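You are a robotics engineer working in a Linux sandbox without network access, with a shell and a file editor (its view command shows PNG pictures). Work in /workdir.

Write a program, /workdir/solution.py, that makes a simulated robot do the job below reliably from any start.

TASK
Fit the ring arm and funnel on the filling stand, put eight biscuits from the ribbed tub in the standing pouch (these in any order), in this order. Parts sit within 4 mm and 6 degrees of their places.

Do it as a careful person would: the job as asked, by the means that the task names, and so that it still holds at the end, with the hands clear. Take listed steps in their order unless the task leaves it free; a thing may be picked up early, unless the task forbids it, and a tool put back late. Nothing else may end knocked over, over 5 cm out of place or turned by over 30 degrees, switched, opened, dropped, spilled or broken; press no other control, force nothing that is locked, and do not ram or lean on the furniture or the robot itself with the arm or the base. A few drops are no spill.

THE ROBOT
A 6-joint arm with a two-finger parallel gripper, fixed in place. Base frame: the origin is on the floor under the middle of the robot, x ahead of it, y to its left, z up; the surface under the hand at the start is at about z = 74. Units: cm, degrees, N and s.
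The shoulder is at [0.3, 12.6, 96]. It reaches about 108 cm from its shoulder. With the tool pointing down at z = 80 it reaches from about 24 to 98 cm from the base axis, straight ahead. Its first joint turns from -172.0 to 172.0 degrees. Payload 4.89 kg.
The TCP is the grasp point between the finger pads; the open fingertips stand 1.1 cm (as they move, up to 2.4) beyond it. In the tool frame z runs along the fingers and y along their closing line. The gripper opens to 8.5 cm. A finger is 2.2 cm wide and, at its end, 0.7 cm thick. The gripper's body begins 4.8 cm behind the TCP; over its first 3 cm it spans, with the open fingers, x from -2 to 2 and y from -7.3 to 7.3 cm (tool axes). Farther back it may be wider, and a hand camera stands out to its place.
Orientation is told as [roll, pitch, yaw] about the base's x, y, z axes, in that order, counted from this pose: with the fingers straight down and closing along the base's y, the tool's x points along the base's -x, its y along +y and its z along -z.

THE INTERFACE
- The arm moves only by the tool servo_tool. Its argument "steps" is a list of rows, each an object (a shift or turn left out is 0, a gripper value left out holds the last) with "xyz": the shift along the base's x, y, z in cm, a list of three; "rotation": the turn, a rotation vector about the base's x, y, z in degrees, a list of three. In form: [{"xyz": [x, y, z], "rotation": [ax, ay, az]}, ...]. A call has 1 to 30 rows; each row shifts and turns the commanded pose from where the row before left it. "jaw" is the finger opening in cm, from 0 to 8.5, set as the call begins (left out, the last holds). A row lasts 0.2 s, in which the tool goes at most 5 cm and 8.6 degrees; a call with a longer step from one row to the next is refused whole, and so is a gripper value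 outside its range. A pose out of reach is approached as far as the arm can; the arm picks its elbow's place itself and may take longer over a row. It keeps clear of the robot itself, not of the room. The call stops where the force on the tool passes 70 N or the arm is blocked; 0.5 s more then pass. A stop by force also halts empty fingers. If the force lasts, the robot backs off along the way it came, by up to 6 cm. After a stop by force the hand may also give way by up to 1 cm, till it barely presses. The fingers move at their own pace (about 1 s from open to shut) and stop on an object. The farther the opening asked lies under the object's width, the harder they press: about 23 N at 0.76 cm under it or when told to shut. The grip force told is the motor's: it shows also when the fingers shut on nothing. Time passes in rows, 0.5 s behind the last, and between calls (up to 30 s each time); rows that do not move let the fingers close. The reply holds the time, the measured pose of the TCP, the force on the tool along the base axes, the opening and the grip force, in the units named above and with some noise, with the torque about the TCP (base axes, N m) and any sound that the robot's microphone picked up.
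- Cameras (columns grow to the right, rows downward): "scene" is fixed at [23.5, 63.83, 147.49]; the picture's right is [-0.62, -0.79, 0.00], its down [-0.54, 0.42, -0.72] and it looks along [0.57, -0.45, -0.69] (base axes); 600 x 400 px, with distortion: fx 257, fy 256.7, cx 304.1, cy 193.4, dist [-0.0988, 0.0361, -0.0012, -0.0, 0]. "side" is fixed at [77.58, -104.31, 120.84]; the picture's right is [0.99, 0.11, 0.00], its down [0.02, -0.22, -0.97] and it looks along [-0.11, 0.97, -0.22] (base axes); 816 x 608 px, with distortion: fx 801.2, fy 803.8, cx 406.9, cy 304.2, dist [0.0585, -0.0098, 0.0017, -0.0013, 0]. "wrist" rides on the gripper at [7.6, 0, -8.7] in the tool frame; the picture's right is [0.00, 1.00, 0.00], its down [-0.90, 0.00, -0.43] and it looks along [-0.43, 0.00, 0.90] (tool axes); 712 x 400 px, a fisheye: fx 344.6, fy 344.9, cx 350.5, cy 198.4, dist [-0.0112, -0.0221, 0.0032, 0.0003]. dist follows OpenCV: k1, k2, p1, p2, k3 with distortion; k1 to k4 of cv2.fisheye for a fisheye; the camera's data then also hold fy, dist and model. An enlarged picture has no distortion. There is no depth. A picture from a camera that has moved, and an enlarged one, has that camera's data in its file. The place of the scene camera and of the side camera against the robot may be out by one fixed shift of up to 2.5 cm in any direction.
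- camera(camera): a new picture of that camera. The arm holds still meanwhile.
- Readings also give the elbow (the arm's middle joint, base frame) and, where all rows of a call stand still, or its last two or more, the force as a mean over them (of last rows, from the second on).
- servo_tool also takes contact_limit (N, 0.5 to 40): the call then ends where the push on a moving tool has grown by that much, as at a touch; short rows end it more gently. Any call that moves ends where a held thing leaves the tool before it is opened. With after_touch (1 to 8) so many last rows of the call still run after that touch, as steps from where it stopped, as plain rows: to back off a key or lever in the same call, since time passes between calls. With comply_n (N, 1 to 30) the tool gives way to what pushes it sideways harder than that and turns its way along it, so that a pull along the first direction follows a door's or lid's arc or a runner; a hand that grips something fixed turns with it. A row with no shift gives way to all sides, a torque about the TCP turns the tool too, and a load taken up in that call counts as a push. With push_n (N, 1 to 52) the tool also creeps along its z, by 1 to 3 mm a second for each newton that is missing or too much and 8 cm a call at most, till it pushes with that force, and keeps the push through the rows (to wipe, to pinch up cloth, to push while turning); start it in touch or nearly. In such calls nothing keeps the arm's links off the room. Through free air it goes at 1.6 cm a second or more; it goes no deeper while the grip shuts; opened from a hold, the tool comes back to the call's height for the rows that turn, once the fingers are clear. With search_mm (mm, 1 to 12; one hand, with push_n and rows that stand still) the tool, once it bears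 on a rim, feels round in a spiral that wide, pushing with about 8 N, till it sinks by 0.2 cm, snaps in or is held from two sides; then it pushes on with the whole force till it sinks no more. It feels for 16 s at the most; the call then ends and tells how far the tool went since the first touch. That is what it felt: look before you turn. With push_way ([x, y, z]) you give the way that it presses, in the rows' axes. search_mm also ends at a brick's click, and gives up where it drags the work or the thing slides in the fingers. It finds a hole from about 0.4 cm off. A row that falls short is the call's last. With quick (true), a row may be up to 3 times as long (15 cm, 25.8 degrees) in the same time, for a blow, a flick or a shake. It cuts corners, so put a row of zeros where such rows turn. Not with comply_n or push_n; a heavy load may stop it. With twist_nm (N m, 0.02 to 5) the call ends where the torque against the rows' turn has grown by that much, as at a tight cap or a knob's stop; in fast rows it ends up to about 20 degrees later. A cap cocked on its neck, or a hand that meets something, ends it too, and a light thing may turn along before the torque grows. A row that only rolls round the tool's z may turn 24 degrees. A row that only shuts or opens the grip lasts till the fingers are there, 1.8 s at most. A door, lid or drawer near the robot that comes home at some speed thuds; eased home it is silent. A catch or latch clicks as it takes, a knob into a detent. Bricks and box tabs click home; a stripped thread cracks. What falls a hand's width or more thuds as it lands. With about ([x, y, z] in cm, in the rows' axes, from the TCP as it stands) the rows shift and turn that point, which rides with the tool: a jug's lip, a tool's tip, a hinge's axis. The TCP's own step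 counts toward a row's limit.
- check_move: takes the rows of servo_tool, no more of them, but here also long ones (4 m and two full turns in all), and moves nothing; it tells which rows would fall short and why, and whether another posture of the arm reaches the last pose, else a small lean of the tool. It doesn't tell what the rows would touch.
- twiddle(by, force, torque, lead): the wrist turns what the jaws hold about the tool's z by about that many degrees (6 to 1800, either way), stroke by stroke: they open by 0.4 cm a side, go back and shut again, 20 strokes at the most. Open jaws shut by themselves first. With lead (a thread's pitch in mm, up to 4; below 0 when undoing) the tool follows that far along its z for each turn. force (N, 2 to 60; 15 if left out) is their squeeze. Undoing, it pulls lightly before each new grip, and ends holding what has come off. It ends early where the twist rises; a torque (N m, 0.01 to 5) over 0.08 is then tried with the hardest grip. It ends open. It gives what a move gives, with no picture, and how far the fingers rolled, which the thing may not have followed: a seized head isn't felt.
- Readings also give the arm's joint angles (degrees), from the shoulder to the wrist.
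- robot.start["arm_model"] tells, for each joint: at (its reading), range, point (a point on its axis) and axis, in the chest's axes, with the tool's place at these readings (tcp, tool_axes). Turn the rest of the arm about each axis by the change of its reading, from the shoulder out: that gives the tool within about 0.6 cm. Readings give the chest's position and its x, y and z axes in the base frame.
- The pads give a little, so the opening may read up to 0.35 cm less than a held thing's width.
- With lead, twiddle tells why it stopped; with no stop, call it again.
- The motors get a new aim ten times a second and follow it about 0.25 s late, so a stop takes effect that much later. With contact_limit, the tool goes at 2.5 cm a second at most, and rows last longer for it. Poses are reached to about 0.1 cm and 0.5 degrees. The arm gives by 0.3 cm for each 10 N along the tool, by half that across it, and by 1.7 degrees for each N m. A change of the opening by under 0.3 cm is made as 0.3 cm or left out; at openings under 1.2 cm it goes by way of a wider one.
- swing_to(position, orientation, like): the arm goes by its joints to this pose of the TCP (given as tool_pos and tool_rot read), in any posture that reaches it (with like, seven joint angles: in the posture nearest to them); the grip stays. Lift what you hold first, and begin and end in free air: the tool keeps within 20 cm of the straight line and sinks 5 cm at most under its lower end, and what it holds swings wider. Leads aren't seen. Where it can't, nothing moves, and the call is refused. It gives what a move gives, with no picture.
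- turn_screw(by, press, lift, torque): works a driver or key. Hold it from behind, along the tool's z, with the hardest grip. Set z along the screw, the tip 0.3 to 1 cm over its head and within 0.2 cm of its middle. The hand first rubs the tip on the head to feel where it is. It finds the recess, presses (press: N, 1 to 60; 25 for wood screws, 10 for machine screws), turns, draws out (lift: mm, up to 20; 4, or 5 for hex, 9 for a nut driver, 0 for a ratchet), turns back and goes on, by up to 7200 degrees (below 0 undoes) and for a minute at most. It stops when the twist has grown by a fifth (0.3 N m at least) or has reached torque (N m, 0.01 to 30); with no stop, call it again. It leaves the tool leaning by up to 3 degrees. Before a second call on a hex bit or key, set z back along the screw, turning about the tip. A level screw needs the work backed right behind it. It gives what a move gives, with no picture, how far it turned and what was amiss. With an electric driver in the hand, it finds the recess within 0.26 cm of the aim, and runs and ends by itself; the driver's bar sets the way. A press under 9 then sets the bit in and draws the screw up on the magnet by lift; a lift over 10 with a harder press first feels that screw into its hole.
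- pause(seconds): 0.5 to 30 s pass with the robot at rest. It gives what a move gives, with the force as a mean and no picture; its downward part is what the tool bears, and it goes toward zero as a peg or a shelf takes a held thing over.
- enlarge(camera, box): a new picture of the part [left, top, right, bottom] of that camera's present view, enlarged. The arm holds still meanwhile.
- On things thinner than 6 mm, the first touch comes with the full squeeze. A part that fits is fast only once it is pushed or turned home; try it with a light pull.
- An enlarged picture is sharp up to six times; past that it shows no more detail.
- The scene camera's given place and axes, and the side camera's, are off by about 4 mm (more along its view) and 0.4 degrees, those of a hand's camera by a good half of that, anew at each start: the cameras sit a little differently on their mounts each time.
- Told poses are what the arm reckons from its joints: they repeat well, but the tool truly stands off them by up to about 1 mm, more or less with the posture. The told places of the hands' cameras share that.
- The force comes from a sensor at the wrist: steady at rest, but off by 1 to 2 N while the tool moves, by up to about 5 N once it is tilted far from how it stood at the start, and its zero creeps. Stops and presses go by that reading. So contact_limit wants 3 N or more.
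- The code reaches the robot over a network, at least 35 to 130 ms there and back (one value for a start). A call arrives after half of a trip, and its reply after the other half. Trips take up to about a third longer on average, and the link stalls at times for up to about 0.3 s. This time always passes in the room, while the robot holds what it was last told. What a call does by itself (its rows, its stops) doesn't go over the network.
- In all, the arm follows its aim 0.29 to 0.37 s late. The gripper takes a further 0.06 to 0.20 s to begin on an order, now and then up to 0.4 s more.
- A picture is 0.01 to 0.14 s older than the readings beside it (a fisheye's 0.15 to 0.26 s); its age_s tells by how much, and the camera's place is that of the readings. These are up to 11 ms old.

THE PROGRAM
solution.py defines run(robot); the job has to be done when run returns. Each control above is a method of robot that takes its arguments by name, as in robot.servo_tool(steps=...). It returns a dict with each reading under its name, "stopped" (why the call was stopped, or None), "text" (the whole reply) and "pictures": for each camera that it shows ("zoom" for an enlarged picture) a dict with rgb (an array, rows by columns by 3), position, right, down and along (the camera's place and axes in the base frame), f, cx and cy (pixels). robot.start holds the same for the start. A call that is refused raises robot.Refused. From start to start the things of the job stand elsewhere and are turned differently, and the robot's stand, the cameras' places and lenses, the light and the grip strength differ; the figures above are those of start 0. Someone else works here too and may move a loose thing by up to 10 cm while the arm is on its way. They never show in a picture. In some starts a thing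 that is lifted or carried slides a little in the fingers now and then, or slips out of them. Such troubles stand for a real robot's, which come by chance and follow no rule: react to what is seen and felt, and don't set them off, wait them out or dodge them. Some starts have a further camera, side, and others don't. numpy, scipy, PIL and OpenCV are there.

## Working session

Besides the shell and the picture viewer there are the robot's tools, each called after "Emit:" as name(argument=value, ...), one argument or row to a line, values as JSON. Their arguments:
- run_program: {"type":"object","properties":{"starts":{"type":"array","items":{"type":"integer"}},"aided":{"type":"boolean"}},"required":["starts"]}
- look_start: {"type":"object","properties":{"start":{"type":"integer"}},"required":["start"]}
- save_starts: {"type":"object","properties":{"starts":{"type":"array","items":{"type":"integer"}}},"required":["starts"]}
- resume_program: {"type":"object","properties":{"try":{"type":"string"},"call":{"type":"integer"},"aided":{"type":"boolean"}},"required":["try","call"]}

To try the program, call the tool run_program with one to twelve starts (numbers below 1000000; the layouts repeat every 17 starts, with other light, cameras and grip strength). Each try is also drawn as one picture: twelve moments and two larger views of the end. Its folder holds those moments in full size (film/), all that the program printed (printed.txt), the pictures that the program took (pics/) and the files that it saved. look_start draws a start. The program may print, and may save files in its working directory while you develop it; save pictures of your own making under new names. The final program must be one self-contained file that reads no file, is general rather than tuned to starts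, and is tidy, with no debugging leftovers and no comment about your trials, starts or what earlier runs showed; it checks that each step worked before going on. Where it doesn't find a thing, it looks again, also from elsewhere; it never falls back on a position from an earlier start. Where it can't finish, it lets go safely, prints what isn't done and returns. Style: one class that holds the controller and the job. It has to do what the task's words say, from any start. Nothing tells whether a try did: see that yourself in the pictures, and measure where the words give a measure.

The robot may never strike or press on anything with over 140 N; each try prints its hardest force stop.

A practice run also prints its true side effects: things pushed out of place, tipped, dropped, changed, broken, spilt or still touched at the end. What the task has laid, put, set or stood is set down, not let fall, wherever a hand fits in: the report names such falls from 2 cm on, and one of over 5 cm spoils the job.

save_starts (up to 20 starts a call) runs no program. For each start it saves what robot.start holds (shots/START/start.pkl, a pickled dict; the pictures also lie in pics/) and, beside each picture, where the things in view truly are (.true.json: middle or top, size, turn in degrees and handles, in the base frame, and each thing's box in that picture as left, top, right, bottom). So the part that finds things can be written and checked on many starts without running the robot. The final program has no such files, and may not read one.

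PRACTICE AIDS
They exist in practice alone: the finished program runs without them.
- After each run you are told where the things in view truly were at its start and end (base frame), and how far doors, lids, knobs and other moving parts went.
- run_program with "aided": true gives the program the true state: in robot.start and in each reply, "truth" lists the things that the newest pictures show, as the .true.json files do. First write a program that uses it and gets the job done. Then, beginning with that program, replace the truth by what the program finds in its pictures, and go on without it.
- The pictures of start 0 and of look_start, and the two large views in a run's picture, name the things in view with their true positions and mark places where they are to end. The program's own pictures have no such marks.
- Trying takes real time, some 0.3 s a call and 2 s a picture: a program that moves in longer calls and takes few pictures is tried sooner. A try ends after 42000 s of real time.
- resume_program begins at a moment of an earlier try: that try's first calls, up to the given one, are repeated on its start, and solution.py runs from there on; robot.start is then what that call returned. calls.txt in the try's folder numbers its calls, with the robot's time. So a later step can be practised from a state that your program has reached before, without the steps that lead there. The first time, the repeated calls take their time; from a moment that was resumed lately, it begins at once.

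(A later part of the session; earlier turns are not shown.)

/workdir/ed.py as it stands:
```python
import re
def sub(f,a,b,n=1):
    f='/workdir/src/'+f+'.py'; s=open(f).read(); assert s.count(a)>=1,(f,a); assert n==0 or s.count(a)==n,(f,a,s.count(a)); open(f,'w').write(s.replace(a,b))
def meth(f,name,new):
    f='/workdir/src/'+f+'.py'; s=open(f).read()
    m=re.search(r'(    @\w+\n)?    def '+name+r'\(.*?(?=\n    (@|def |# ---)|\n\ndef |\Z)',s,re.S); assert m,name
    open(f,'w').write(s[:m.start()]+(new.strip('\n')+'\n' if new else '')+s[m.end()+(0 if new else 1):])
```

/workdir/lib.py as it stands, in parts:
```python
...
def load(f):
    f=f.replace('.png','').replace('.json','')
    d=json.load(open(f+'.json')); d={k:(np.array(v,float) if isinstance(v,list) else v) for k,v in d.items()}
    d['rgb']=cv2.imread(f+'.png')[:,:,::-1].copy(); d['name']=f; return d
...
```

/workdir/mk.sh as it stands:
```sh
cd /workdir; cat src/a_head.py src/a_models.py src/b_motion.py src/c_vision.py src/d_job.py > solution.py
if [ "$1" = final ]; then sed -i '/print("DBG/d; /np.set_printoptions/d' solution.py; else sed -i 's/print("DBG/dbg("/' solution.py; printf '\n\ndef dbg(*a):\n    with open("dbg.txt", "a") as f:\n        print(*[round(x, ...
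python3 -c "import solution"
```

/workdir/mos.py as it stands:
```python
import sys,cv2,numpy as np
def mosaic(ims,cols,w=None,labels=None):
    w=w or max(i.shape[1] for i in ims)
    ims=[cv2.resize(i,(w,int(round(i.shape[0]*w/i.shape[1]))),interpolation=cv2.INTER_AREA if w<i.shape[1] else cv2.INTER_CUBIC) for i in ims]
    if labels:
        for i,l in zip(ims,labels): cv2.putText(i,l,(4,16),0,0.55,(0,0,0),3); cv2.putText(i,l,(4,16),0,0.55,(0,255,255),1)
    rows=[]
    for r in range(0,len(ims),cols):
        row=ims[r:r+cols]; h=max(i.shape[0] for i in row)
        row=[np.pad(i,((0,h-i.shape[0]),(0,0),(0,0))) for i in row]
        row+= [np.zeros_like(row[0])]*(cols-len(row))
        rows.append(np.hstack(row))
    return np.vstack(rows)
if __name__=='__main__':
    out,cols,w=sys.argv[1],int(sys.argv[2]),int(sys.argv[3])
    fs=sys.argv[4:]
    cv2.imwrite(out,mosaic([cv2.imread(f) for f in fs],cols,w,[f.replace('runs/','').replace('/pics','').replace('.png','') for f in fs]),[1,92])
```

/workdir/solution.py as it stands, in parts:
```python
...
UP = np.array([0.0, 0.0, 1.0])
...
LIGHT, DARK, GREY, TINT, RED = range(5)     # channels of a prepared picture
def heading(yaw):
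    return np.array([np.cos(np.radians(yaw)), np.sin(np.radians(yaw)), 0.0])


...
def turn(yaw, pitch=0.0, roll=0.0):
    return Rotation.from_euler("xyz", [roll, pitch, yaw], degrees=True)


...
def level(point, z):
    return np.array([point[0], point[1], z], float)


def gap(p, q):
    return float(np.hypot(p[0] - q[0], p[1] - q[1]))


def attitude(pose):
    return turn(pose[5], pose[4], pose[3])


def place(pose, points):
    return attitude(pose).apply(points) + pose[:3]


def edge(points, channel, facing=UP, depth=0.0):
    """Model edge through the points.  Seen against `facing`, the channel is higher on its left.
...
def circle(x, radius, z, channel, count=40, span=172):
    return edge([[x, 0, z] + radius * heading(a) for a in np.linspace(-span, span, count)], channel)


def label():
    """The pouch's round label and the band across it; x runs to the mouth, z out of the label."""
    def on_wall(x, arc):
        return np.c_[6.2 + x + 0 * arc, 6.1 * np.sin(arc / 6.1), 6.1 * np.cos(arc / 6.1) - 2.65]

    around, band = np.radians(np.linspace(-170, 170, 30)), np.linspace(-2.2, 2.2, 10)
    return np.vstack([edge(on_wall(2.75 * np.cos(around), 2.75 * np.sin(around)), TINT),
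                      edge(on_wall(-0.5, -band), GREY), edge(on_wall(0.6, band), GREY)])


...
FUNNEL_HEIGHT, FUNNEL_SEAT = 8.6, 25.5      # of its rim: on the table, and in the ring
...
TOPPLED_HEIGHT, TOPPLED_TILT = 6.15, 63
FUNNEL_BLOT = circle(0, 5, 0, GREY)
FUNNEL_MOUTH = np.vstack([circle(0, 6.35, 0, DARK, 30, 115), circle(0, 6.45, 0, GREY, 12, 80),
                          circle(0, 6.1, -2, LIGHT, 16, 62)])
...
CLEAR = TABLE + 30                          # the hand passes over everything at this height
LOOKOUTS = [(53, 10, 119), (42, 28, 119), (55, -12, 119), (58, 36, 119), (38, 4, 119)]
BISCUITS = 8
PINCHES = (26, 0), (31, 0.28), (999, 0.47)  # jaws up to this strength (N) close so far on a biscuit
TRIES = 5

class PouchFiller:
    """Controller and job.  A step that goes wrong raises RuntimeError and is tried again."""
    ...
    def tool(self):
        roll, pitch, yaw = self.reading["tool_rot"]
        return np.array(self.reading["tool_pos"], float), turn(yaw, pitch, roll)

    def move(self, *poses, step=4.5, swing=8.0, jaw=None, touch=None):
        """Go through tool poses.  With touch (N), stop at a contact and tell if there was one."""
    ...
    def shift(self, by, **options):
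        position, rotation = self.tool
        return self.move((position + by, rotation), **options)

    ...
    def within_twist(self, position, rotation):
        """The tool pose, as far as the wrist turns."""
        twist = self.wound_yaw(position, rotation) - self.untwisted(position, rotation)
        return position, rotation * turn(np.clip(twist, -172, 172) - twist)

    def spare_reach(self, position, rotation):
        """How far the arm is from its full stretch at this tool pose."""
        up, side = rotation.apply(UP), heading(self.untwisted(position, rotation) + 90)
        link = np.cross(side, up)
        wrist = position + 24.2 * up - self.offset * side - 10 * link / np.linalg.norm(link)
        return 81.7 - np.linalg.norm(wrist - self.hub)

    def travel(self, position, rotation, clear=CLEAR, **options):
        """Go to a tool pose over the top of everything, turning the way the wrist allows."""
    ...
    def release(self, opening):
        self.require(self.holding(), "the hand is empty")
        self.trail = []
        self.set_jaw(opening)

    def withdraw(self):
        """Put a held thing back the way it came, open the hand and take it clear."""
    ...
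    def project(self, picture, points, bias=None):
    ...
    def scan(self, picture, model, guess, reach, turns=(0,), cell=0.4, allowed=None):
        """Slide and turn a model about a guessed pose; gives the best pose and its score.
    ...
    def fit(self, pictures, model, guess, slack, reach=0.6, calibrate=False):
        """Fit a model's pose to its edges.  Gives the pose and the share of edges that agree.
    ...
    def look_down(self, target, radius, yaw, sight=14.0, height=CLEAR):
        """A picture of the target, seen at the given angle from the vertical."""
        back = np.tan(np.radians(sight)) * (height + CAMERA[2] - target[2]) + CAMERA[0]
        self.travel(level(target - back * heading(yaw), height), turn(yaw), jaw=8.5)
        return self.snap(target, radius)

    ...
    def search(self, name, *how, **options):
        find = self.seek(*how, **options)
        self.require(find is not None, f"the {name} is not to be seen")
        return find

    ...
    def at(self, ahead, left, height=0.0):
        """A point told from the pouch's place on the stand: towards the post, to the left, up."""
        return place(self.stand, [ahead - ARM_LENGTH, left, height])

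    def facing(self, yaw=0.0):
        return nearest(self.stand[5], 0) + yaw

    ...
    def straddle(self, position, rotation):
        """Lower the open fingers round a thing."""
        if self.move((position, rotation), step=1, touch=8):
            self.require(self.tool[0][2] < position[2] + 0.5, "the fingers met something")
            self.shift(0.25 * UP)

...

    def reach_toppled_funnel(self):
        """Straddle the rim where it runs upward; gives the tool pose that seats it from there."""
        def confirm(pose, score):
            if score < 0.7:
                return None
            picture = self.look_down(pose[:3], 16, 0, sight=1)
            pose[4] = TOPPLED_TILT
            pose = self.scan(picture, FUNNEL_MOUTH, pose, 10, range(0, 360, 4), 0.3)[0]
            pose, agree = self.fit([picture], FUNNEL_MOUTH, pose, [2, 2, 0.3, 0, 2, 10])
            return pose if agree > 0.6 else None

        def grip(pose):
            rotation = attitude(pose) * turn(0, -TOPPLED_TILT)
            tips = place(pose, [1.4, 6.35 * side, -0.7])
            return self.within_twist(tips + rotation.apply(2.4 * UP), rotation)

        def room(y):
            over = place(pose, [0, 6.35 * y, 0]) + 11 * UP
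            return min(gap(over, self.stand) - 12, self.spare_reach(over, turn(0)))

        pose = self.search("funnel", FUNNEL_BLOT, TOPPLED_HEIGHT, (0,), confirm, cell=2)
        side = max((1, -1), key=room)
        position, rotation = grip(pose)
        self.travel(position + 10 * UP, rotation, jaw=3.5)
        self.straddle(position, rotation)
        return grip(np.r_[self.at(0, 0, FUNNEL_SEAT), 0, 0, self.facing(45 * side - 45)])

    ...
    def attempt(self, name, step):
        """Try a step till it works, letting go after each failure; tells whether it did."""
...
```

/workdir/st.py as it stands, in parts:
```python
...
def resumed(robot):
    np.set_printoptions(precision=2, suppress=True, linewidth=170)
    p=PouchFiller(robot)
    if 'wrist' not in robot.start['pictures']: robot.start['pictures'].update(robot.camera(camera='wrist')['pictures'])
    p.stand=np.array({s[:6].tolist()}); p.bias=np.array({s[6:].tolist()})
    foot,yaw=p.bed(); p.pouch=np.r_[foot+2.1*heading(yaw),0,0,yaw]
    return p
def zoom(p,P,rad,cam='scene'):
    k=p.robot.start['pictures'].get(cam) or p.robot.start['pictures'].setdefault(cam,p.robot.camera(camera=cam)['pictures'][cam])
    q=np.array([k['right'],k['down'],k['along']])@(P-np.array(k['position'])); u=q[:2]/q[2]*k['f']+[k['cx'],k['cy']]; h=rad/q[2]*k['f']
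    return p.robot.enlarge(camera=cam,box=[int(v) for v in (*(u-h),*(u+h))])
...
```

Emit:
run_program(
  starts=[116,117,118,119,120,121,122,123,124,125,126,127],
)

```text
start 116: the program ran to its end; ended at 773 s after 394 calls; force stops 0; side effects: none; picture: runs/112_start116/film.png
truly, at the start (base frame, cm): ring arm middle [46.0, 31.2, 75.8], turned 51.0 degrees; wide funnel middle [63.9, 41.2, 78.3], turned -141.0 degrees; biscuit middle [87.1, 6.5, 76.3], turned -70.0 degrees; standing pouch middle [67.9, 19.8, 82.0]; biscuit middle [90.8, 0.1, 76.3], turned -59.0 degrees; biscuit middle [87.3, -1.9, 76.3], turned -59.0 degrees; biscuit middle [93.9, 2.7, 76.3], turned -70.0 degrees; biscuit middle [91.1, 7.7, 76.4], turned -59.0 degrees; biscuit middle [80.6, 2.0, 76.3], turned -59.0 degrees; biscuit middle [83.5, -3.2, 76.3], turned -70.0 degrees; biscuit middle [84.1, 3.8, 76.4], turned -59.0 degrees
truly, at the end (base frame, cm): ring arm middle [69.7, 21.6, 95.2], turned -45.0 degrees; wide funnel middle [68.0, 19.8, 95.2], turned -145.0 degrees; biscuit middle [69.8, 21.5, 77.0], turned -43.0 degrees; standing pouch middle [67.8, 20.2, 82.1]; biscuit middle [65.5, 22.1, 76.2], turned -24.0 degrees; biscuit middle [69.2, 19.0, 75.8], turned 62.0 degrees; biscuit middle [67.9, 20.3, 76.1], turned -13.0 degrees; biscuit middle [69.9, 18.6, 75.2], turned -16.0 degrees; biscuit middle [66.2, 20.7, 75.2], turned -18.0 degrees; biscuit middle [67.2, 20.4, 76.8], turned -50.0 degrees; biscuit middle [65.2, 22.9, 76.6], turned -50.0 degrees
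truly, parts that move: light switch rocker turns from -7 (shut) to 7 (open) degrees: 7 at the start, 7 to 7 on the way, 7 at the end
Trouble (put the pouch back): a pose is out of reach
Done.

start 117: the program ran to its end; ended at 739 s after 388 calls; force stops 0; side effects: none; picture: runs/112_start117/film.png
truly, at the start (base frame, cm): ring arm middle [30.9, 31.7, 75.5], turned -101.0 degrees; wide funnel middle [59.6, 45.0, 78.3], turned -55.0 degrees; biscuit middle [86.0, 5.1, 76.3], turned -66.0 degrees; standing pouch middle [60.8, 19.8, 82.0]; biscuit middle [76.0, -1.7, 76.3], turned -66.0 degrees; biscuit middle [78.9, 8.3, 76.3], turned -65.0 degrees; biscuit middle [79.8, 0.0, 76.3], turned -55.0 degrees; biscuit middle [83.1, 2.2, 76.3], turned -55.0 degrees; biscuit middle [72.7, 3.2, 76.3], turned -55.0 degrees; biscuit middle [82.7, 9.8, 76.4], turned -54.0 degrees; biscuit middle [76.1, 5.3, 76.4], turned -54.0 degrees
truly, at the end (base frame, cm): ring arm middle [62.7, 21.6, 95.2], turned -45.0 degrees; wide funnel middle [60.9, 19.7, 95.2], turned -56.0 degrees; biscuit middle [61.9, 22.5, 77.0], turned -26.0 degrees; standing pouch middle [61.2, 20.6, 82.1]; biscuit middle [61.7, 20.9, 76.3], turned -80.0 degrees; biscuit middle [61.4, 19.2, 75.9], turned -21.0 degrees; biscuit middle [63.5, 19.6, 76.4], turned -36.0 degrees; biscuit middle [64.6, 19.1, 77.0], turned -42.0 degrees; biscuit middle [58.7, 21.3, 76.1], turned -100.0 degrees; biscuit middle [59.6, 22.1, 76.2], turned -44.0 degrees; biscuit middle [61.7, 18.9, 75.3], turned -60.0 degrees
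truly, parts that move: light switch rocker turns from -7 (shut) to 7 (open) degrees: 7 at the start, 7 to 7 on the way, 7 at the end
Done.

start 118: the program ran to its end; ended at 721 s after 386 calls; force stops 0; side effects: none; picture: runs/112_start118/film.png
truly, at the start (base frame, cm): ring arm middle [41.3, 26.2, 76.4], turned -47.0 degrees; wide funnel middle [59.0, 44.2, 78.3], turned -21.0 degrees; biscuit middle [81.4, -3.8, 76.3], turned -53.0 degrees; standing pouch middle [64.3, 16.3, 82.0]; biscuit middle [80.9, 3.7, 76.4], turned -53.0 degrees; biscuit middle [74.5, -8.0, 76.3], turned -64.0 degrees; biscuit middle [77.1, 2.1, 76.3], turned -64.0 degrees; biscuit middle [74.4, -0.9, 76.4], turned -53.0 degrees; biscuit middle [71.1, -3.1, 76.3], turned -53.0 degrees; biscuit middle [84.2, -1.0, 76.3], turned -64.0 degrees; biscuit middle [78.2, -6.2, 76.3], turned -53.0 degrees; ring rest middle [44.0, 29.6, 75.0], turned -72.0 degrees
truly, at the end (base frame, cm): ring arm middle [66.2, 18.1, 95.2], turned -45.0 degrees; wide funnel middle [64.4, 16.3, 95.2], turned -22.0 degrees; biscuit middle [66.3, 17.2, 76.8], turned -42.0 degrees; standing pouch middle [64.2, 16.7, 82.1]; biscuit middle [62.0, 18.6, 75.3], turned -33.0 degrees; biscuit middle [62.4, 18.1, 75.9], turned -55.0 degrees; biscuit middle [63.6, 17.1, 75.9], turned -29.0 degrees; biscuit middle [66.1, 14.8, 75.2], turned 77.0 degrees; biscuit middle [65.2, 15.6, 76.1], turned 16.0 degrees; biscuit middle [64.5, 15.7, 76.9], turned -3.0 degrees; biscuit middle [62.3, 18.2, 77.1], turned -26.0 degrees
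truly, parts that move: light switch rocker turns from -7 (shut) to 7 (open) degrees: 7 at the start, 7 to 7 on the way, 7 at the end
Done.

start 119: the program ran to its end; ended at 239 s after 165 calls; force stops 0; side effects: fill pouch was pushed out of place; picture: runs/112_start119/film.png
truly, at the start (base frame, cm): ring arm middle [45.0, 25.7, 75.9], turned 36.0 degrees; wide funnel middle [66.8, 44.3, 78.3], turned -45.0 degrees; biscuit middle [84.8, -2.7, 76.4], turned -83.0 degrees; standing pouch middle [67.9, 12.7, 82.0]; biscuit middle [81.5, -9.6, 76.3], turned -83.0 degrees; biscuit middle [76.8, -3.5, 76.4], turned -83.0 degrees; biscuit middle [85.3, -8.5, 76.3], turned -94.0 degrees; biscuit middle [77.5, -10.0, 76.3], turned -83.0 degrees; biscuit middle [73.4, -9.7, 76.3], turned -94.0 degrees; biscuit middle [80.7, -2.2, 76.3], turned -93.0 degrees; biscuit middle [72.8, -3.7, 76.3], turned -83.0 degrees
truly, at the end (base frame, cm): ring arm middle [69.7, 14.5, 95.2], turned -45.0 degrees; wide funnel middle [80.4, 51.1, 78.7], turned -53.0 degrees; biscuit middle [84.8, -2.7, 76.4], turned -83.0 degrees; standing pouch middle [57.9, 4.4, 81.2]; biscuit middle [81.5, -9.6, 76.3], turned -83.0 degrees; biscuit middle [76.8, -3.5, 76.4], turned -83.0 degrees; biscuit middle [85.3, -8.5, 76.3], turned -94.0 degrees; biscuit middle [77.5, -10.0, 76.3], turned -83.0 degrees; biscuit middle [73.4, -9.7, 76.3], turned -94.0 degrees; biscuit middle [80.7, -2.2, 76.3], turned -93.0 degrees; biscuit middle [72.8, -3.7, 76.3], turned -83.0 degrees
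truly, parts that move: light switch rocker turns from -7 (shut) to 7 (open) degrees: 7 at the start, 7 to 7 on the way, 7 at the end
Trouble (fit the funnel): the part is no longer where it was seen
Trouble (fit the funnel): stopped in row 6: the held thing left the tool; the commanded pose is now the measured one
Trouble (fit the funnel): the funnel is not to be seen
Trouble (fit the funnel): the funnel is not to be seen
Trouble (fit the funnel): the funnel is not to be seen
Not done: fit the funnel; lay the pouch down; put biscuit 1 in; make room for biscuit 2; put biscuit 2 in; make room for biscuit 3; put biscuit 3 in; make room for biscuit 4; put biscuit 4 in; make room for biscuit 5; put biscuit 5 in; make room for biscuit 6; put biscuit 6 in; make room for biscuit 7; put biscuit 7 in; make room for biscuit 8; put biscuit 8 in; see that no biscuit has stayed behind; put the pouch back; see that the funnel still sits

start 120: the program ran to its end; ended at 711 s after 372 calls; force stops 0; side effects: none; picture: runs/112_start120/film.png
truly, at the start (base frame, cm): ring arm middle [50.4, 25.6, 76.0], turned -164.0 degrees; wide funnel middle [67.1, 43.2, 78.3], turned 83.0 degrees; biscuit middle [85.5, 2.5, 76.3], turned -37.0 degrees; standing pouch middle [75.0, 19.8, 82.0]; biscuit middle [82.4, -4.9, 76.3], turned -27.0 degrees; biscuit middle [93.2, 2.9, 76.3], turned -38.0 degrees; biscuit middle [92.0, -0.9, 76.3], turned -27.0 degrees; biscuit middle [88.1, 5.6, 76.4], turned -26.0 degrees; biscuit middle [90.1, -4.5, 76.3], turned -27.0 degrees; biscuit middle [84.4, -1.5, 76.4], turned -26.0 degrees; biscuit middle [87.6, -7.7, 76.3], turned -38.0 degrees
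truly, at the end (base frame, cm): ring arm middle [76.8, 21.6, 95.2], turned -45.0 degrees; wide funnel middle [75.0, 19.7, 95.2], turned 81.0 degrees; biscuit middle [76.4, 22.2, 77.0], turned -39.0 degrees; standing pouch middle [74.6, 20.5, 82.0]; biscuit middle [73.1, 21.9, 75.2], turned 3.0 degrees; biscuit middle [75.6, 21.7, 76.9], turned -46.0 degrees; biscuit middle [74.2, 19.8, 76.2], turned -39.0 degrees; biscuit middle [72.4, 21.9, 75.9], turned -60.0 degrees; biscuit middle [76.1, 18.8, 75.2], turned 66.0 degrees; biscuit middle [75.5, 18.8, 75.9], turned -30.0 degrees; biscuit middle [78.4, 19.0, 77.0], turned -80.0 degrees
truly, parts that move: light switch rocker turns from -7 (shut) to 7 (open) degrees: 7 at the start, 7 to 7 on the way, 7 at the end
Done.

start 121: the program ran to its end; ended at 743 s after 372 calls; force stops 0; side effects: none; picture: runs/112_start121/film.png
truly, at the start (base frame, cm): ring arm middle [40.7, 34.3, 75.9], turned -129.0 degrees; wide funnel middle [63.1, 43.6, 78.3], turned 98.0 degrees; biscuit middle [79.4, 0.1, 76.3], turned -41.0 degrees; standing pouch middle [64.3, 16.3, 82.0]; biscuit middle [73.2, -10.2, 76.3], turned -41.0 degrees; biscuit middle [70.4, -3.8, 76.4], turned -29.0 degrees; biscuit middle [74.5, 3.1, 76.4], turned -29.0 degrees; biscuit middle [75.9, -7.1, 76.3], turned -30.0 degrees; biscuit middle [71.7, 0.1, 76.3], turned -40.0 degrees; biscuit middle [68.2, -7.1, 76.3], turned -30.0 degrees; biscuit middle [78.0, -3.6, 76.3], turned -30.0 degrees; light switch rocker middle [66.1, 73.2, 124.3], turned to 7.0 degrees (shut -7.0, open 7.0)
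truly, at the end (base frame, cm): ring arm middle [66.2, 18.1, 95.2], turned -45.0 degrees; wide funnel middle [64.3, 16.4, 95.2], turned 101.0 degrees; biscuit middle [65.1, 18.7, 77.0], turned -27.0 degrees; standing pouch middle [64.2, 16.6, 82.1]; biscuit middle [65.3, 16.7, 75.2], turned -65.0 degrees; biscuit middle [62.2, 17.7, 76.0], turned -35.0 degrees; biscuit middle [61.7, 18.0, 75.2], turned -72.0 degrees; biscuit middle [64.6, 15.9, 76.4], turned 45.0 degrees; biscuit middle [62.2, 17.1, 76.8], turned -54.0 degrees; biscuit middle [65.5, 15.0, 75.7], turned 65.0 degrees; biscuit middle [67.3, 15.1, 76.9], turned -61.0 degrees
truly, parts that move: light switch rocker turns from -7 (shut) to 7 (open) degrees: 7 at the start, 7 to 7 on the way, 7 at the end
Done.

start 122: the program ran to its end; ended at 686 s after 360 calls; force stops 0; side effects: none; picture: runs/112_start122/film.png
truly, at the start (base frame, cm): ring arm middle [46.0, 17.3, 75.8], turned 14.0 degrees; wide funnel middle [70.1, 35.6, 78.3], turned -157.0 degrees; biscuit middle [80.2, -12.0, 76.4], turned -21.0 degrees; standing pouch middle [71.4, 9.2, 82.0]; biscuit middle [80.9, -8.0, 76.3], turned -32.0 degrees; biscuit middle [87.8, -10.8, 76.3], turned -21.0 degrees; biscuit middle [84.0, -17.9, 76.3], turned -32.0 degrees; biscuit middle [88.6, -6.9, 76.3], turned -32.0 degrees; biscuit middle [86.2, -14.5, 76.3], turned -21.0 degrees; biscuit middle [83.3, -4.6, 76.4], turned -21.0 degrees; biscuit middle [78.6, -15.6, 76.3], turned -21.0 degrees
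truly, at the end (base frame, cm): ring arm middle [73.2, 11.0, 95.2], turned -45.0 degrees; wide funnel middle [71.5, 9.2, 95.2], turned -157.0 degrees; biscuit middle [72.8, 11.5, 77.0], turned -33.0 degrees; standing pouch middle [71.3, 9.6, 82.1]; biscuit middle [73.9, 10.0, 76.9], turned -37.0 degrees; biscuit middle [69.3, 10.9, 75.2], turned -39.0 degrees; biscuit middle [73.3, 8.4, 76.5], turned -38.0 degrees; biscuit middle [72.2, 10.8, 76.9], turned -74.0 degrees; biscuit middle [71.9, 8.1, 76.1], turned -47.0 degrees; biscuit middle [70.4, 9.0, 76.3], turned -90.0 degrees; biscuit middle [69.0, 11.0, 76.3], turned -101.0 degrees; ring rest middle [51.9, 16.6, 75.0], turned -40.0 degrees
truly, parts that move: light switch rocker turns from -7 (shut) to 7 (open) degrees: 7 at the start, 7 to 7 on the way, 7 at the end
Done.

start 123: the program ran to its end; ended at 746 s after 384 calls; force stops 0; side effects: none; picture: runs/112_start123/film.png
truly, at the start (base frame, cm): ring arm middle [47.7, 16.5, 76.0], turned 146.0 degrees; wide funnel middle [68.0, 34.4, 78.3], turned 128.0 degrees; biscuit middle [88.0, -8.9, 76.3], turned -31.0 degrees; standing pouch middle [67.9, 5.7, 82.0]; biscuit middle [90.2, -5.5, 76.3], turned -31.0 degrees; biscuit middle [82.5, -5.5, 76.4], turned -31.0 degrees; biscuit middle [83.9, -1.6, 76.3], turned -42.0 degrees; biscuit middle [85.2, -11.9, 76.3], turned -42.0 degrees; biscuit middle [80.2, -8.7, 76.3], turned -31.0 degrees; biscuit middle [86.8, 1.3, 76.4], turned -31.0 degrees; biscuit middle [91.7, -1.8, 76.3], turned -42.0 degrees
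truly, at the end (base frame, cm): ring arm middle [69.7, 7.5, 95.3], turned -45.0 degrees; wide funnel middle [67.8, 5.7, 95.2], turned 124.0 degrees; biscuit middle [68.8, 8.3, 77.0], turned -27.0 degrees; standing pouch middle [68.0, 6.3, 82.1]; biscuit middle [69.4, 5.9, 75.2], turned -77.0 degrees; biscuit middle [66.2, 7.9, 77.1], turned -10.0 degrees; biscuit middle [67.2, 8.3, 76.8], turned -22.0 degrees; biscuit middle [69.7, 6.3, 76.9], turned 9.0 degrees; biscuit middle [70.2, 4.2, 76.0], turned -17.0 degrees; biscuit middle [68.3, 4.5, 76.3], turned -39.0 degrees; biscuit middle [67.0, 5.1, 76.6], turned -83.0 degrees
truly, parts that move: light switch rocker turns from -7 (shut) to 7 (open) degrees: 7 at the start, 7 to 7 on the way, 7 at the end
Done.

start 124: the program ran to its end; ended at 725 s after 379 calls; force stops 0; side effects: none; picture: runs/112_start124/film.png
truly, at the start (base frame, cm): ring arm middle [41.6, 30.8, 75.8], turned 37.0 degrees; wide funnel middle [65.7, 44.7, 78.3], turned -168.0 degrees; biscuit middle [68.8, -5.8, 76.4], turned -48.0 degrees; standing pouch middle [64.3, 16.3, 82.0]; biscuit middle [72.9, -10.8, 76.3], turned -49.0 degrees; biscuit middle [76.0, -8.2, 76.3], turned -49.0 degrees; biscuit middle [74.9, -0.7, 76.4], turned -48.0 degrees; biscuit middle [69.4, -12.8, 76.3], turned -60.0 degrees; biscuit middle [78.6, -5.1, 76.3], turned -60.0 degrees; biscuit middle [71.2, -2.6, 76.3], turned -59.0 degrees; biscuit middle [65.6, -8.2, 76.3], turned -49.0 degrees
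truly, at the end (base frame, cm): ring arm middle [66.2, 18.1, 95.2], turned -45.0 degrees; wide funnel middle [64.4, 16.2, 95.2], turned -169.0 degrees; biscuit middle [66.1, 18.9, 77.0], turned -31.0 degrees; standing pouch middle [64.8, 17.6, 82.1]; biscuit middle [66.5, 16.7, 76.1], turned -61.0 degrees; biscuit middle [66.3, 17.6, 76.8], turned -19.0 degrees; biscuit middle [62.7, 17.6, 75.8], turned -69.0 degrees; biscuit middle [62.0, 18.9, 75.9], turned -58.0 degrees; biscuit middle [66.6, 15.4, 75.5], turned -32.0 degrees; biscuit middle [64.0, 16.6, 75.2], turned -41.0 degrees; biscuit middle [62.1, 19.1, 76.6], turned -68.0 degrees
truly, parts that move: light switch rocker turns from -7 (shut) to 7 (open) degrees: 7 at the start, 7 to 7 on the way, 7 at the end
Done.

start 125: the program ran to its end; ended at 740 s after 377 calls; force stops 0; side effects: none; picture: runs/112_start125/film.png
truly, at the start (base frame, cm): ring arm middle [46.1, 22.5, 76.0], turned 153.0 degrees; wide funnel middle [55.1, 40.2, 78.3], turned -45.0 degrees; biscuit middle [65.3, -11.8, 76.3], turned -43.0 degrees; standing pouch middle [60.8, 12.7, 82.0]; biscuit middle [69.6, -16.0, 76.3], turned -54.0 degrees; biscuit middle [77.9, -7.4, 76.3], turned -54.0 degrees; biscuit middle [68.2, -9.1, 76.4], turned -43.0 degrees; biscuit middle [70.4, -5.6, 76.3], turned -54.0 degrees; biscuit middle [73.8, -3.3, 76.4], turned -43.0 degrees; biscuit middle [75.7, -10.7, 76.3], turned -43.0 degrees; biscuit middle [72.9, -13.6, 76.3], turned -43.0 degrees
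truly, at the end (base frame, cm): ring arm middle [62.6, 14.6, 95.2], turned -45.0 degrees; wide funnel middle [60.8, 12.7, 95.2], turned -45.0 degrees; biscuit middle [62.0, 15.2, 77.0], turned -35.0 degrees; standing pouch middle [60.6, 13.1, 82.0]; biscuit middle [62.3, 11.7, 75.2], turned -42.0 degrees; biscuit middle [61.4, 14.7, 77.0], turned -35.0 degrees; biscuit middle [58.4, 14.6, 76.0], turned -35.0 degrees; biscuit middle [59.1, 12.8, 76.7], turned -100.0 degrees; biscuit middle [62.5, 11.5, 75.9], turned -32.0 degrees; biscuit middle [60.0, 12.8, 75.7], turned -49.0 degrees; biscuit middle [62.5, 11.5, 76.7], turned -28.0 degrees
truly, parts that move: light switch rocker turns from -7 (shut) to 7 (open) degrees: 7 at the start, 7 to 7 on the way, 7 at the end
Done.

start 126: the program ran to its end; ended at 713 s after 380 calls; force stops 0; side effects: none; picture: runs/112_start126/film.png
truly, at the start (base frame, cm): ring arm middle [37.6, 16.6, 76.5], turned -11.0 degrees; wide funnel middle [58.9, 35.8, 78.3], turned -59.0 degrees; biscuit middle [71.6, -2.8, 76.4], turned -49.0 degrees; standing pouch middle [60.8, 12.7, 82.0]; biscuit middle [78.8, -5.3, 76.3], turned -50.0 degrees; biscuit middle [74.1, 0.4, 76.3], turned -60.0 degrees; biscuit middle [72.1, -9.8, 76.3], turned -61.0 degrees; biscuit middle [75.7, -7.8, 76.3], turned -50.0 degrees; biscuit middle [77.8, 2.2, 76.4], turned -49.0 degrees; biscuit middle [68.4, -5.2, 76.3], turned -50.0 degrees; biscuit middle [81.4, -2.3, 76.3], turned -61.0 degrees; ring rest middle [40.2, 20.0, 75.0], turned -60.0 degrees
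truly, at the end (base frame, cm): ring arm middle [62.7, 14.5, 95.2], turned -45.0 degrees; wide funnel middle [60.9, 12.7, 95.2], turned -56.0 degrees; biscuit middle [61.5, 14.6, 76.8], turned -23.0 degrees; standing pouch middle [60.5, 13.1, 82.1]; biscuit middle [60.5, 12.3, 75.5], turned -14.0 degrees; biscuit middle [58.9, 13.8, 75.7], turned -65.0 degrees; biscuit middle [58.4, 14.8, 75.4], turned -150.0 degrees; biscuit middle [61.5, 11.6, 75.8], turned -8.0 degrees; biscuit middle [62.2, 11.3, 76.2], turned 22.0 degrees; biscuit middle [63.2, 11.3, 76.7], turned 36.0 degrees; biscuit middle [64.2, 11.6, 77.1], turned -67.0 degrees
truly, parts that move: light switch rocker turns from -7 (shut) to 7 (open) degrees: 7 at the start, 7 to 7 on the way, 7 at the end
Done.

start 127: the program ran to its end; ended at 746 s after 382 calls; force stops 0; side effects: none; picture: runs/112_start127/film.png
truly, at the start (base frame, cm): ring arm middle [59.8, 24.0, 76.1], turned -63.0 degrees; wide funnel middle [72.5, 39.5, 78.3], turned 153.0 degrees; biscuit middle [82.6, -1.5, 76.4], turned -54.0 degrees; standing pouch middle [78.5, 16.3, 82.0]; biscuit middle [79.2, -3.6, 76.3], turned -55.0 degrees; biscuit middle [89.2, 3.0, 76.4], turned -54.0 degrees; biscuit middle [82.5, -8.5, 76.3], turned -66.0 degrees; biscuit middle [92.4, -1.8, 76.3], turned -66.0 degrees; biscuit middle [86.2, -6.8, 76.3], turned -55.0 degrees; biscuit middle [89.6, -4.6, 76.3], turned -55.0 degrees; biscuit middle [85.4, 1.5, 76.3], turned -65.0 degrees
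truly, at the end (base frame, cm): ring arm middle [80.3, 18.1, 95.2], turned -45.0 degrees; wide funnel middle [78.5, 16.2, 95.2], turned 151.0 degrees; biscuit middle [79.8, 19.0, 77.0], turned -32.0 degrees; standing pouch middle [78.6, 17.1, 82.1]; biscuit middle [75.9, 18.8, 75.6], turned -46.0 degrees; biscuit middle [78.3, 17.1, 75.5], turned -25.0 degrees; biscuit middle [79.3, 15.5, 75.3], turned 40.0 degrees; biscuit middle [77.4, 18.3, 76.3], turned 48.0 degrees; biscuit middle [80.5, 16.0, 77.1], turned 27.0 degrees; biscuit middle [81.2, 15.5, 77.7], turned -21.0 degrees; biscuit middle [80.5, 15.8, 76.4], turned -16.0 degrees
truly, parts that move: light switch rocker turns from -7 (shut) to 7 (open) degrees: 7 at the start, 7 to 7 on the way, 7 at the end
Done.
```

```bash
cd /workdir; ls runs/112_start119/pics | grep png | tr '\n' ' '; python3 mos.py m.jpg 4 420 $(ls runs/112_start119/pics/*.png | tail -8)
```

```text
000_scene.png 000_side.png 000_wrist.png 003_wrist.png 007_zoom.png 010_zoom.png 014_zoom.png 018_zoom.png 022_zoom.png 036_zoom.png 040_zoom.png 043_wrist.png 051_wrist.png 060_zoom.png 063_zoom.png 067_zoom.png 071_zoom.png 077_wrist.png 080_zoom.png 084_zoom.png 095_wrist.png 098_wrist.png 102_wrist.png 105_wrist.png 109_wrist.png 112_zoom.png 116_zoom.png 119_zoom.png 123_zoom.png 126_zoom.png 132_wrist.png 135_wrist.png 139_wrist.png 142_wrist.png 145_wrist.png 149_zoom.png 152_zoom.png 155_zoom.png 159_zoom.png 164_wrist.png 167_wrist.png 171_wrist.png 174_wrist.png 177_wrist.png 181_zoom.png 184_zoom.png 187_zoom.png 190_zoom.png 
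```

View /workdir/m.jpg

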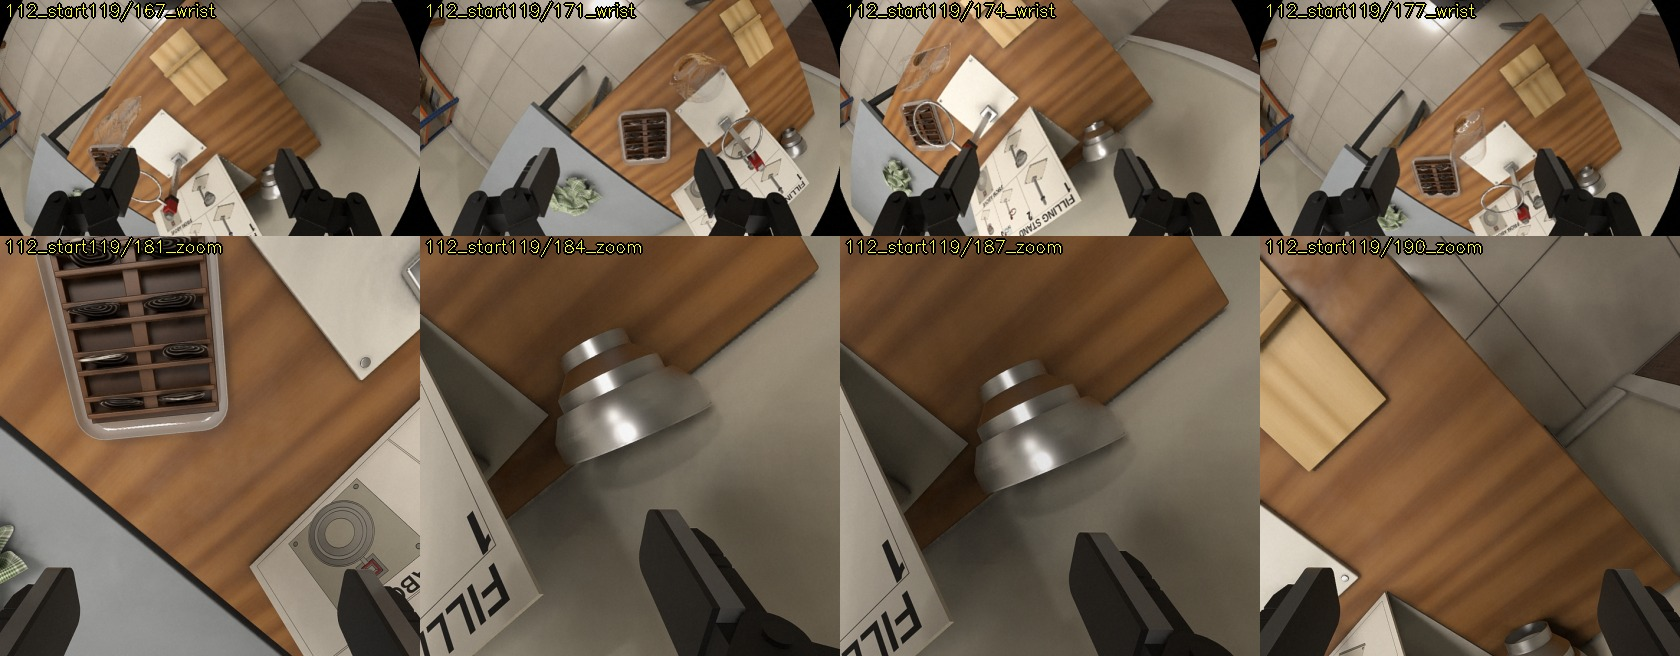

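```bash
cd /workdir; python3 - <<'EOF'
from ed import *
meth('d_job','reach_toppled_funnel','''
    def toppled_funnel(self):
        """The pose of the funnel's rim as it lies on its side."""
        def confirm(pose, score):
            print("DBG blot", pose, score)
            if score < 0.7:
                return None
            over = pose[:3] - max(0, self.about_stand(pose)[0] - WALL + 5) * heading(self.facing())
            picture = self.look_down(over, 16, self.facing(-140), sight=1)
            pose[4] = TOPPLED_TILT
            pose = self.scan(picture, FUNNEL_MOUTH, pose, 10, range(0, 360, 4), 0.3)[0]
            pose, agree = self.fit([picture], FUNNEL_MOUTH, pose, [2, 2, 0.3, 0, 2, 10])
            print("DBG mouth", pose, agree)
            return pose if agree > 0.6 else None

        return self.search("funnel", FUNNEL_BLOT, TOPPLED_HEIGHT, (0,), confirm, cell=2)

    def room_at_rim(self, pose, side):
        """How far a hand at that side of the toppled funnel keeps from post, leaflet and wall."""
        over = place(pose, [0, 6.35 * side, 0]) + 11 * UP
        ahead, left = self.about_stand(over)
        return min(gap(over, self.stand) - 12, np.hypot(max(0, 15 - ahead), max(0, left - 10)) - 8,
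                   WALL - ahead - 8, self.spare_reach(over, turn(0)))

    def pull_funnel_clear(self, pose):
        """Take the toppled funnel by its spout, and lay it down in the open."""
        position, rotation = self.within_twist(place(pose, [-0.8, 0, -7.6]),
                                               attitude(pose) * turn(0, -90))
        self.travel(position + rotation.apply(9 * UP), rotation, jaw=8.5)
        self.straddle(position, rotation)
        self.grasp(5, 7)
        spot = level(position + self.at(18, 24) - pose[:3], position[2])
        self.move((position + 1.5 * UP, rotation), (spot + 1.5 * UP, rotation), step=1.5)
        self.move((spot, rotation), step=0.5, touch=5)
        self.release(8.5)
        self.shift(rotation.apply(9 * UP), step=2)
        self.surveys = {}

    def reach_toppled_funnel(self):
        """Straddle the rim where it runs upward; gives the tool pose that seats it from there."""
        def grip(pose):
            rotation = attitude(pose) * turn(0, -TOPPLED_TILT)
            tips = place(pose, [1.4, 6.35 * side, -0.7])
            return self.within_twist(tips + rotation.apply(2.4 * UP), rotation)

        pose = self.toppled_funnel()
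        print("DBG room", self.room_at_rim(pose, 1), self.room_at_rim(pose, -1))
        if max(self.room_at_rim(pose, side) for side in (1, -1)) < 0:
            self.pull_funnel_clear(pose)
            pose = self.toppled_funnel()
        side = max((1, -1), key=lambda side: self.room_at_rim(pose, side))
        position, rotation = grip(pose)
        self.travel(position + 10 * UP, rotation, jaw=3.5)
        self.straddle(position, rotation)
        return grip(np.r_[self.at(0, 0, FUNNEL_SEAT), 0, 0, self.facing(45 * side - 45)])
''')
sub('d_job','''    def facing(self, yaw=0.0):''','''    def about_stand(self, point):
        """How far a point lies from the pouch's place: towards the post, and to the left."""
        return turn(-self.facing()).apply(point[:3] - self.at(0, 0))[:2]

    def facing(self, yaw=0.0):''')
sub('a_models','''LOOKOUTS = [''','''WALL = 42                                   # behind the pouch's place on the stand
LOOKOUTS = [''')
EOF
cat h_funnel.py; sed -n 66,90p runs/112_start119/calls.txt | tr '\n' ';'
python3 - <<'EOF'
import glob,json,numpy as np
seen=set()
for d in sorted(glob.glob('/workdir/shots/*')):
    T={}
    for f in glob.glob(d+'/pics/*.true.json'):
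        j=json.load(open(f))
        for t in (j if isinstance(j,list) else j.get('things',[])): T[t['name']]=t.get('centre')
    sw=[v for k,v in T.items() if 'switch' in k]; po=[v for k,v in T.items() if 'pouch' in k]
    if sw and po: print(d.split('/')[-1],round((np.subtract(sw[0],po[0])[:2]).sum()/2**.5,1),end='; ')
EOF
cat > h_f2.py <<'EOF'
def run(robot):
    p=resumed(robot); p.opening=0; p.withdraw(); gr=p.grasp
    def grasp(a,b):
        try: gr(a,b)
        finally: zoom(p,p.tool[0],15)
    p.grasp=grasp
    print(p.attempt('x',p.fit_funnel))
EOF
sh mk.sh; python3 st.py 112_start119 67.9 12.7; cat h_f2.py >> solution.py; sed -i 's/^TRIES = 5/TRIES = 1/' solution.py
```

```text
def resumed(robot):
    np.set_printoptions(precision=2, suppress=True, linewidth=170)
    p=PouchFiller(robot)
    if 'wrist' not in robot.start['pictures']: robot.start['pictures'].update(robot.camera(camera='wrist')['pictures'])
    p.stand=np.array([74.474,26.287,74,0,0,45.109]); p.bias=np.array([0.221,0.085,-0.379,0.134,0.054,0.034])
    p.pouch=np.array([60.4,8.8,74,0,0,45.]); p.fitted.add('ring arm')
    return p
def truth(p): return [(t['centre'],t.get('tilt')) for t in p.robot.camera(camera='side')['truth'] if 'funnel' in t['name']]
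def topple(p,a,b,yaw):
    def grip(pose):
        rotation = attitude(pose) * turn(0, -50)
        return p.within_twist(place(pose, [1, -6.3, -0.9]) + rotation.apply(2.4 * UP), rotation)
    pos,rot=grip(np.r_[p.at(0,0,FUNNEL_SEAT),0,0,p.facing(-90)])
    p.travel(pos+6*UP,rot,jaw=3.5); p.move((pos,rot),step=1); p.set_jaw(0); p.shift(12*UP,step=2)
    pos,rot=grip(np.r_[p.at(a,b,5.9),0,63,yaw])
    p.travel(pos+3*UP,rot,clear=112,step=3); p.shift(-4*UP,step=.4,touch=5); p.set_jaw(3.5); p.shift(8*rot.apply(UP),step=2); p.withdraw(); p.fitted.discard('funnel')
def run(robot):
    p=resumed(robot)
    for case in CASES:
        if case: topple(p,*case)
        print(case,truth(p))
        ok=p.attempt('funnel',p.fit_funnel)
        print(ok,p.reading['clock'],truth(p))
        if not ok: break
66 106.1 s servo_tool;67 107.2 s pause;68 107.2 s enlarge;69 110.0 s servo_tool;70 111.8 s servo_tool;71 113.5 s servo_tool;72 115.2 s servo_tool;73 116.5 s servo_tool;74 117.5 s servo_tool;75 121.0 s servo_tool;76 122.0 s pause;77 122.1 s camera;78 124.1 s servo_tool;79 125.2 s pause;80 125.2 s camera;81 128.9 s servo_tool;82 130.0 s pause;83 130.1 s camera;84 134.0 s servo_tool;85 135.0 s pause;86 135.1 s camera;87 137.8 s servo_tool;88 138.8 s pause;89 138.9 s camera;90 142.1 s servo_tool;6 41.4; [74.414 19.175 74.     0.     0.    44.863 -0.014 -0.06   0.33   0.114 -0.145 -0.034] 1.0
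```

Emit:
resume_program(
  try="112_start119",
  call=74,
)

```text
start 119: the program ran to its end; ended at 169 s after 35 calls; force stops 0; side effects: fill pouch was pushed out of place; picture: runs/113_start119/film.png
truly, at the start (base frame, cm): ring arm middle [45.0, 25.7, 75.9], turned 36.0 degrees; wide funnel middle [66.8, 44.3, 78.3], turned -45.0 degrees; biscuit middle [84.8, -2.7, 76.4], turned -83.0 degrees; standing pouch middle [67.9, 12.7, 82.0]; biscuit middle [81.5, -9.6, 76.3], turned -83.0 degrees; biscuit middle [76.8, -3.5, 76.4], turned -83.0 degrees; biscuit middle [85.3, -8.5, 76.3], turned -94.0 degrees; biscuit middle [77.5, -10.0, 76.3], turned -83.0 degrees; biscuit middle [73.4, -9.7, 76.3], turned -94.0 degrees; biscuit middle [80.7, -2.2, 76.3], turned -93.0 degrees; biscuit middle [72.8, -3.7, 76.3], turned -83.0 degrees
truly, at the end (base frame, cm): ring arm middle [69.7, 14.5, 95.2], turned -45.0 degrees; wide funnel middle [80.4, 51.1, 78.7], turned -53.0 degrees; biscuit middle [84.8, -2.7, 76.4], turned -83.0 degrees; standing pouch middle [57.9, 4.4, 81.2]; biscuit middle [81.5, -9.6, 76.3], turned -83.0 degrees; biscuit middle [76.8, -3.5, 76.4], turned -83.0 degrees; biscuit middle [85.3, -8.5, 76.3], turned -94.0 degrees; biscuit middle [77.5, -10.0, 76.3], turned -83.0 degrees; biscuit middle [73.4, -9.7, 76.3], turned -94.0 degrees; biscuit middle [80.7, -2.2, 76.3], turned -93.0 degrees; biscuit middle [72.8, -3.7, 76.3], turned -83.0 degrees; ring rest middle [45.1, 23.2, 75.0], turned -50.0 degrees
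truly, parts that move: light switch rocker turns from -7 (shut) to 7 (open) degrees: 7 at the start, 7 to 7 on the way, 7 at the end
Trouble (x): the funnel is not to be seen
False
```

```bash
cd /workdir; R=$(ls -d runs/* | tail -1); grep -v state $R/dbg.txt | cut -c1-120; python3 mos.py m.jpg 4 400 $(ls $R/pics/*zoom.png | head -8)
```

```text
 step x 119.9
 blot [80.    0.   80.15  0.    0.    0.  ] 0.74
 mouth [82.09 -5.24 80.3   0.   65.16 31.71] 0.43
 blot [85.   50.   80.15  0.    0.    0.  ] 0.75
 mouth [ 84.1   43.13  80.13   0.    57.55 131.34] 0.24
 blot [80.   -2.   80.15  0.    0.    0.  ] 0.72
 mouth [ 81.93  -5.55  80.2    0.    64.21 337.77] 0.52
 blot [83.   50.   80.15  0.    0.    0.  ] 0.8
 mouth [ 79.79  50.25  80.07   0.    61.28 289.74] 0.16
 blot [43.   42.   80.15  0.    0.    0.  ] 0.78
 mouth [34.48 32.4  80.07  0.   69.05 43.2 ] 0.24
 trouble the funnel is not to be seen 166.3 [ 42.4   34.97 104.04] 8.53 0.1 None
```

View /workdir/m.jpg

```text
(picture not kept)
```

```bash
cd /workdir; cp final_112.py solution.py; python3 - <<'EOF'
from ed import *
sub('a_head','''def label():''','''def funnel_back():
    """The outline of the toppled funnel from its spout's side; -x is its upper side."""
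    def arc(radius, z, span):
        return [z * UP - radius * heading(angle) for angle in np.linspace(-span, span, 10)]

    z = np.r_[-8.2, -7.6, -7.0, np.linspace(-4, -0.4, 8)]
    flank = np.c_[0 * z, np.interp(z, [-6.4, -4.3, -2, 0], [2.95, 5, 6.4, 6.6]), z]
    lines = arc(2.95, -8.6, -60), flank, arc(6.62, 0, 60), flank[::-1] * [1, -1, 1]
    return np.vstack([edge(line, channel, heading(180))
                      for line in lines for channel in (GREY, LIGHT)])


def label():''')
sub('a_models','''
TUB = ''','''FUNNEL_BACK = funnel_back()

TUB = ''')
EOF
sh mk.sh; cat > t12.py <<'EOF'
import lib,glob,sys
from solution import *
from mos import mosaic
np.set_printoptions(precision=1,suppress=True)
p=PouchFiller.__new__(PouchFiller); p.bias=np.array([-0.014,-0.06,0.33,0.114,-0.145,-0.034])
print(FUNNEL_BACK[[5,25,47,70],:6])
F=['runs/112_start119/pics/%d_zoom.png'%k for k in (184,187,116,181,190)]+['runs/113_start119/pics/124_zoom.png']
ims=[]
for f in F:
    k=lib.load(f); h,w=k['rgb'].shape[:2]
    d=np.array(k['along'])+(w/2-k['cx'])/k['f']*np.array(k['right'])+(h/2-k['cy'])/k['f']*np.array(k['down']); P=np.array(k['position']); P=P+d*(80.15-P[2])/d[2]
    pose,s=p.scan(k,FUNNEL_BACK,np.r_[P,0,63,0],10,range(0,360,4),0.3)
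    q,a=p.fit([k],FUNNEL_BACK,pose,[2,2,0,0,0,10]); print(f[-22:],round(s,2),q,round(a,2),place(q,[0,0,-4.3]))
    im=cv2.imread(f)
    for u in p.project(k,place(q,FUNNEL_BACK[:,:3])): cv2.circle(im,tuple(int(v) for v in u),3,(0,255,0),-1)
    ims.append(im)
cv2.imwrite('m.jpg',mosaic(ims[:4],4,400))
EOF
python3 t12.py; cp final_112.py solution.py
```

```text
Traceback (most recent call last):
  File "<stdin>", line 2, in <module>
  File "/workdir/ed.py", line 3, in sub
    f='/workdir/src/'+f+'.py'; s=open(f).read(); assert s.count(a)>=1,(f,a); assert n==0 or s.count(a)==n,(f,a,s.count(a)); open(f,'w').write(s.replace(a,b))
                                                        ^^^^^^^^^^^^^
AssertionError: ('/workdir/src/a_head.py', 'def label():')
Traceback (most recent call last):
  File "/workdir/t12.py", line 6, in <module>
    print(FUNNEL_BACK[[5,25,47,70],:6])
          ^^^^^^^^^^^
NameError: name 'FUNNEL_BACK' is not defined. Did you mean: 'FUNNEL_BLOT'?
```

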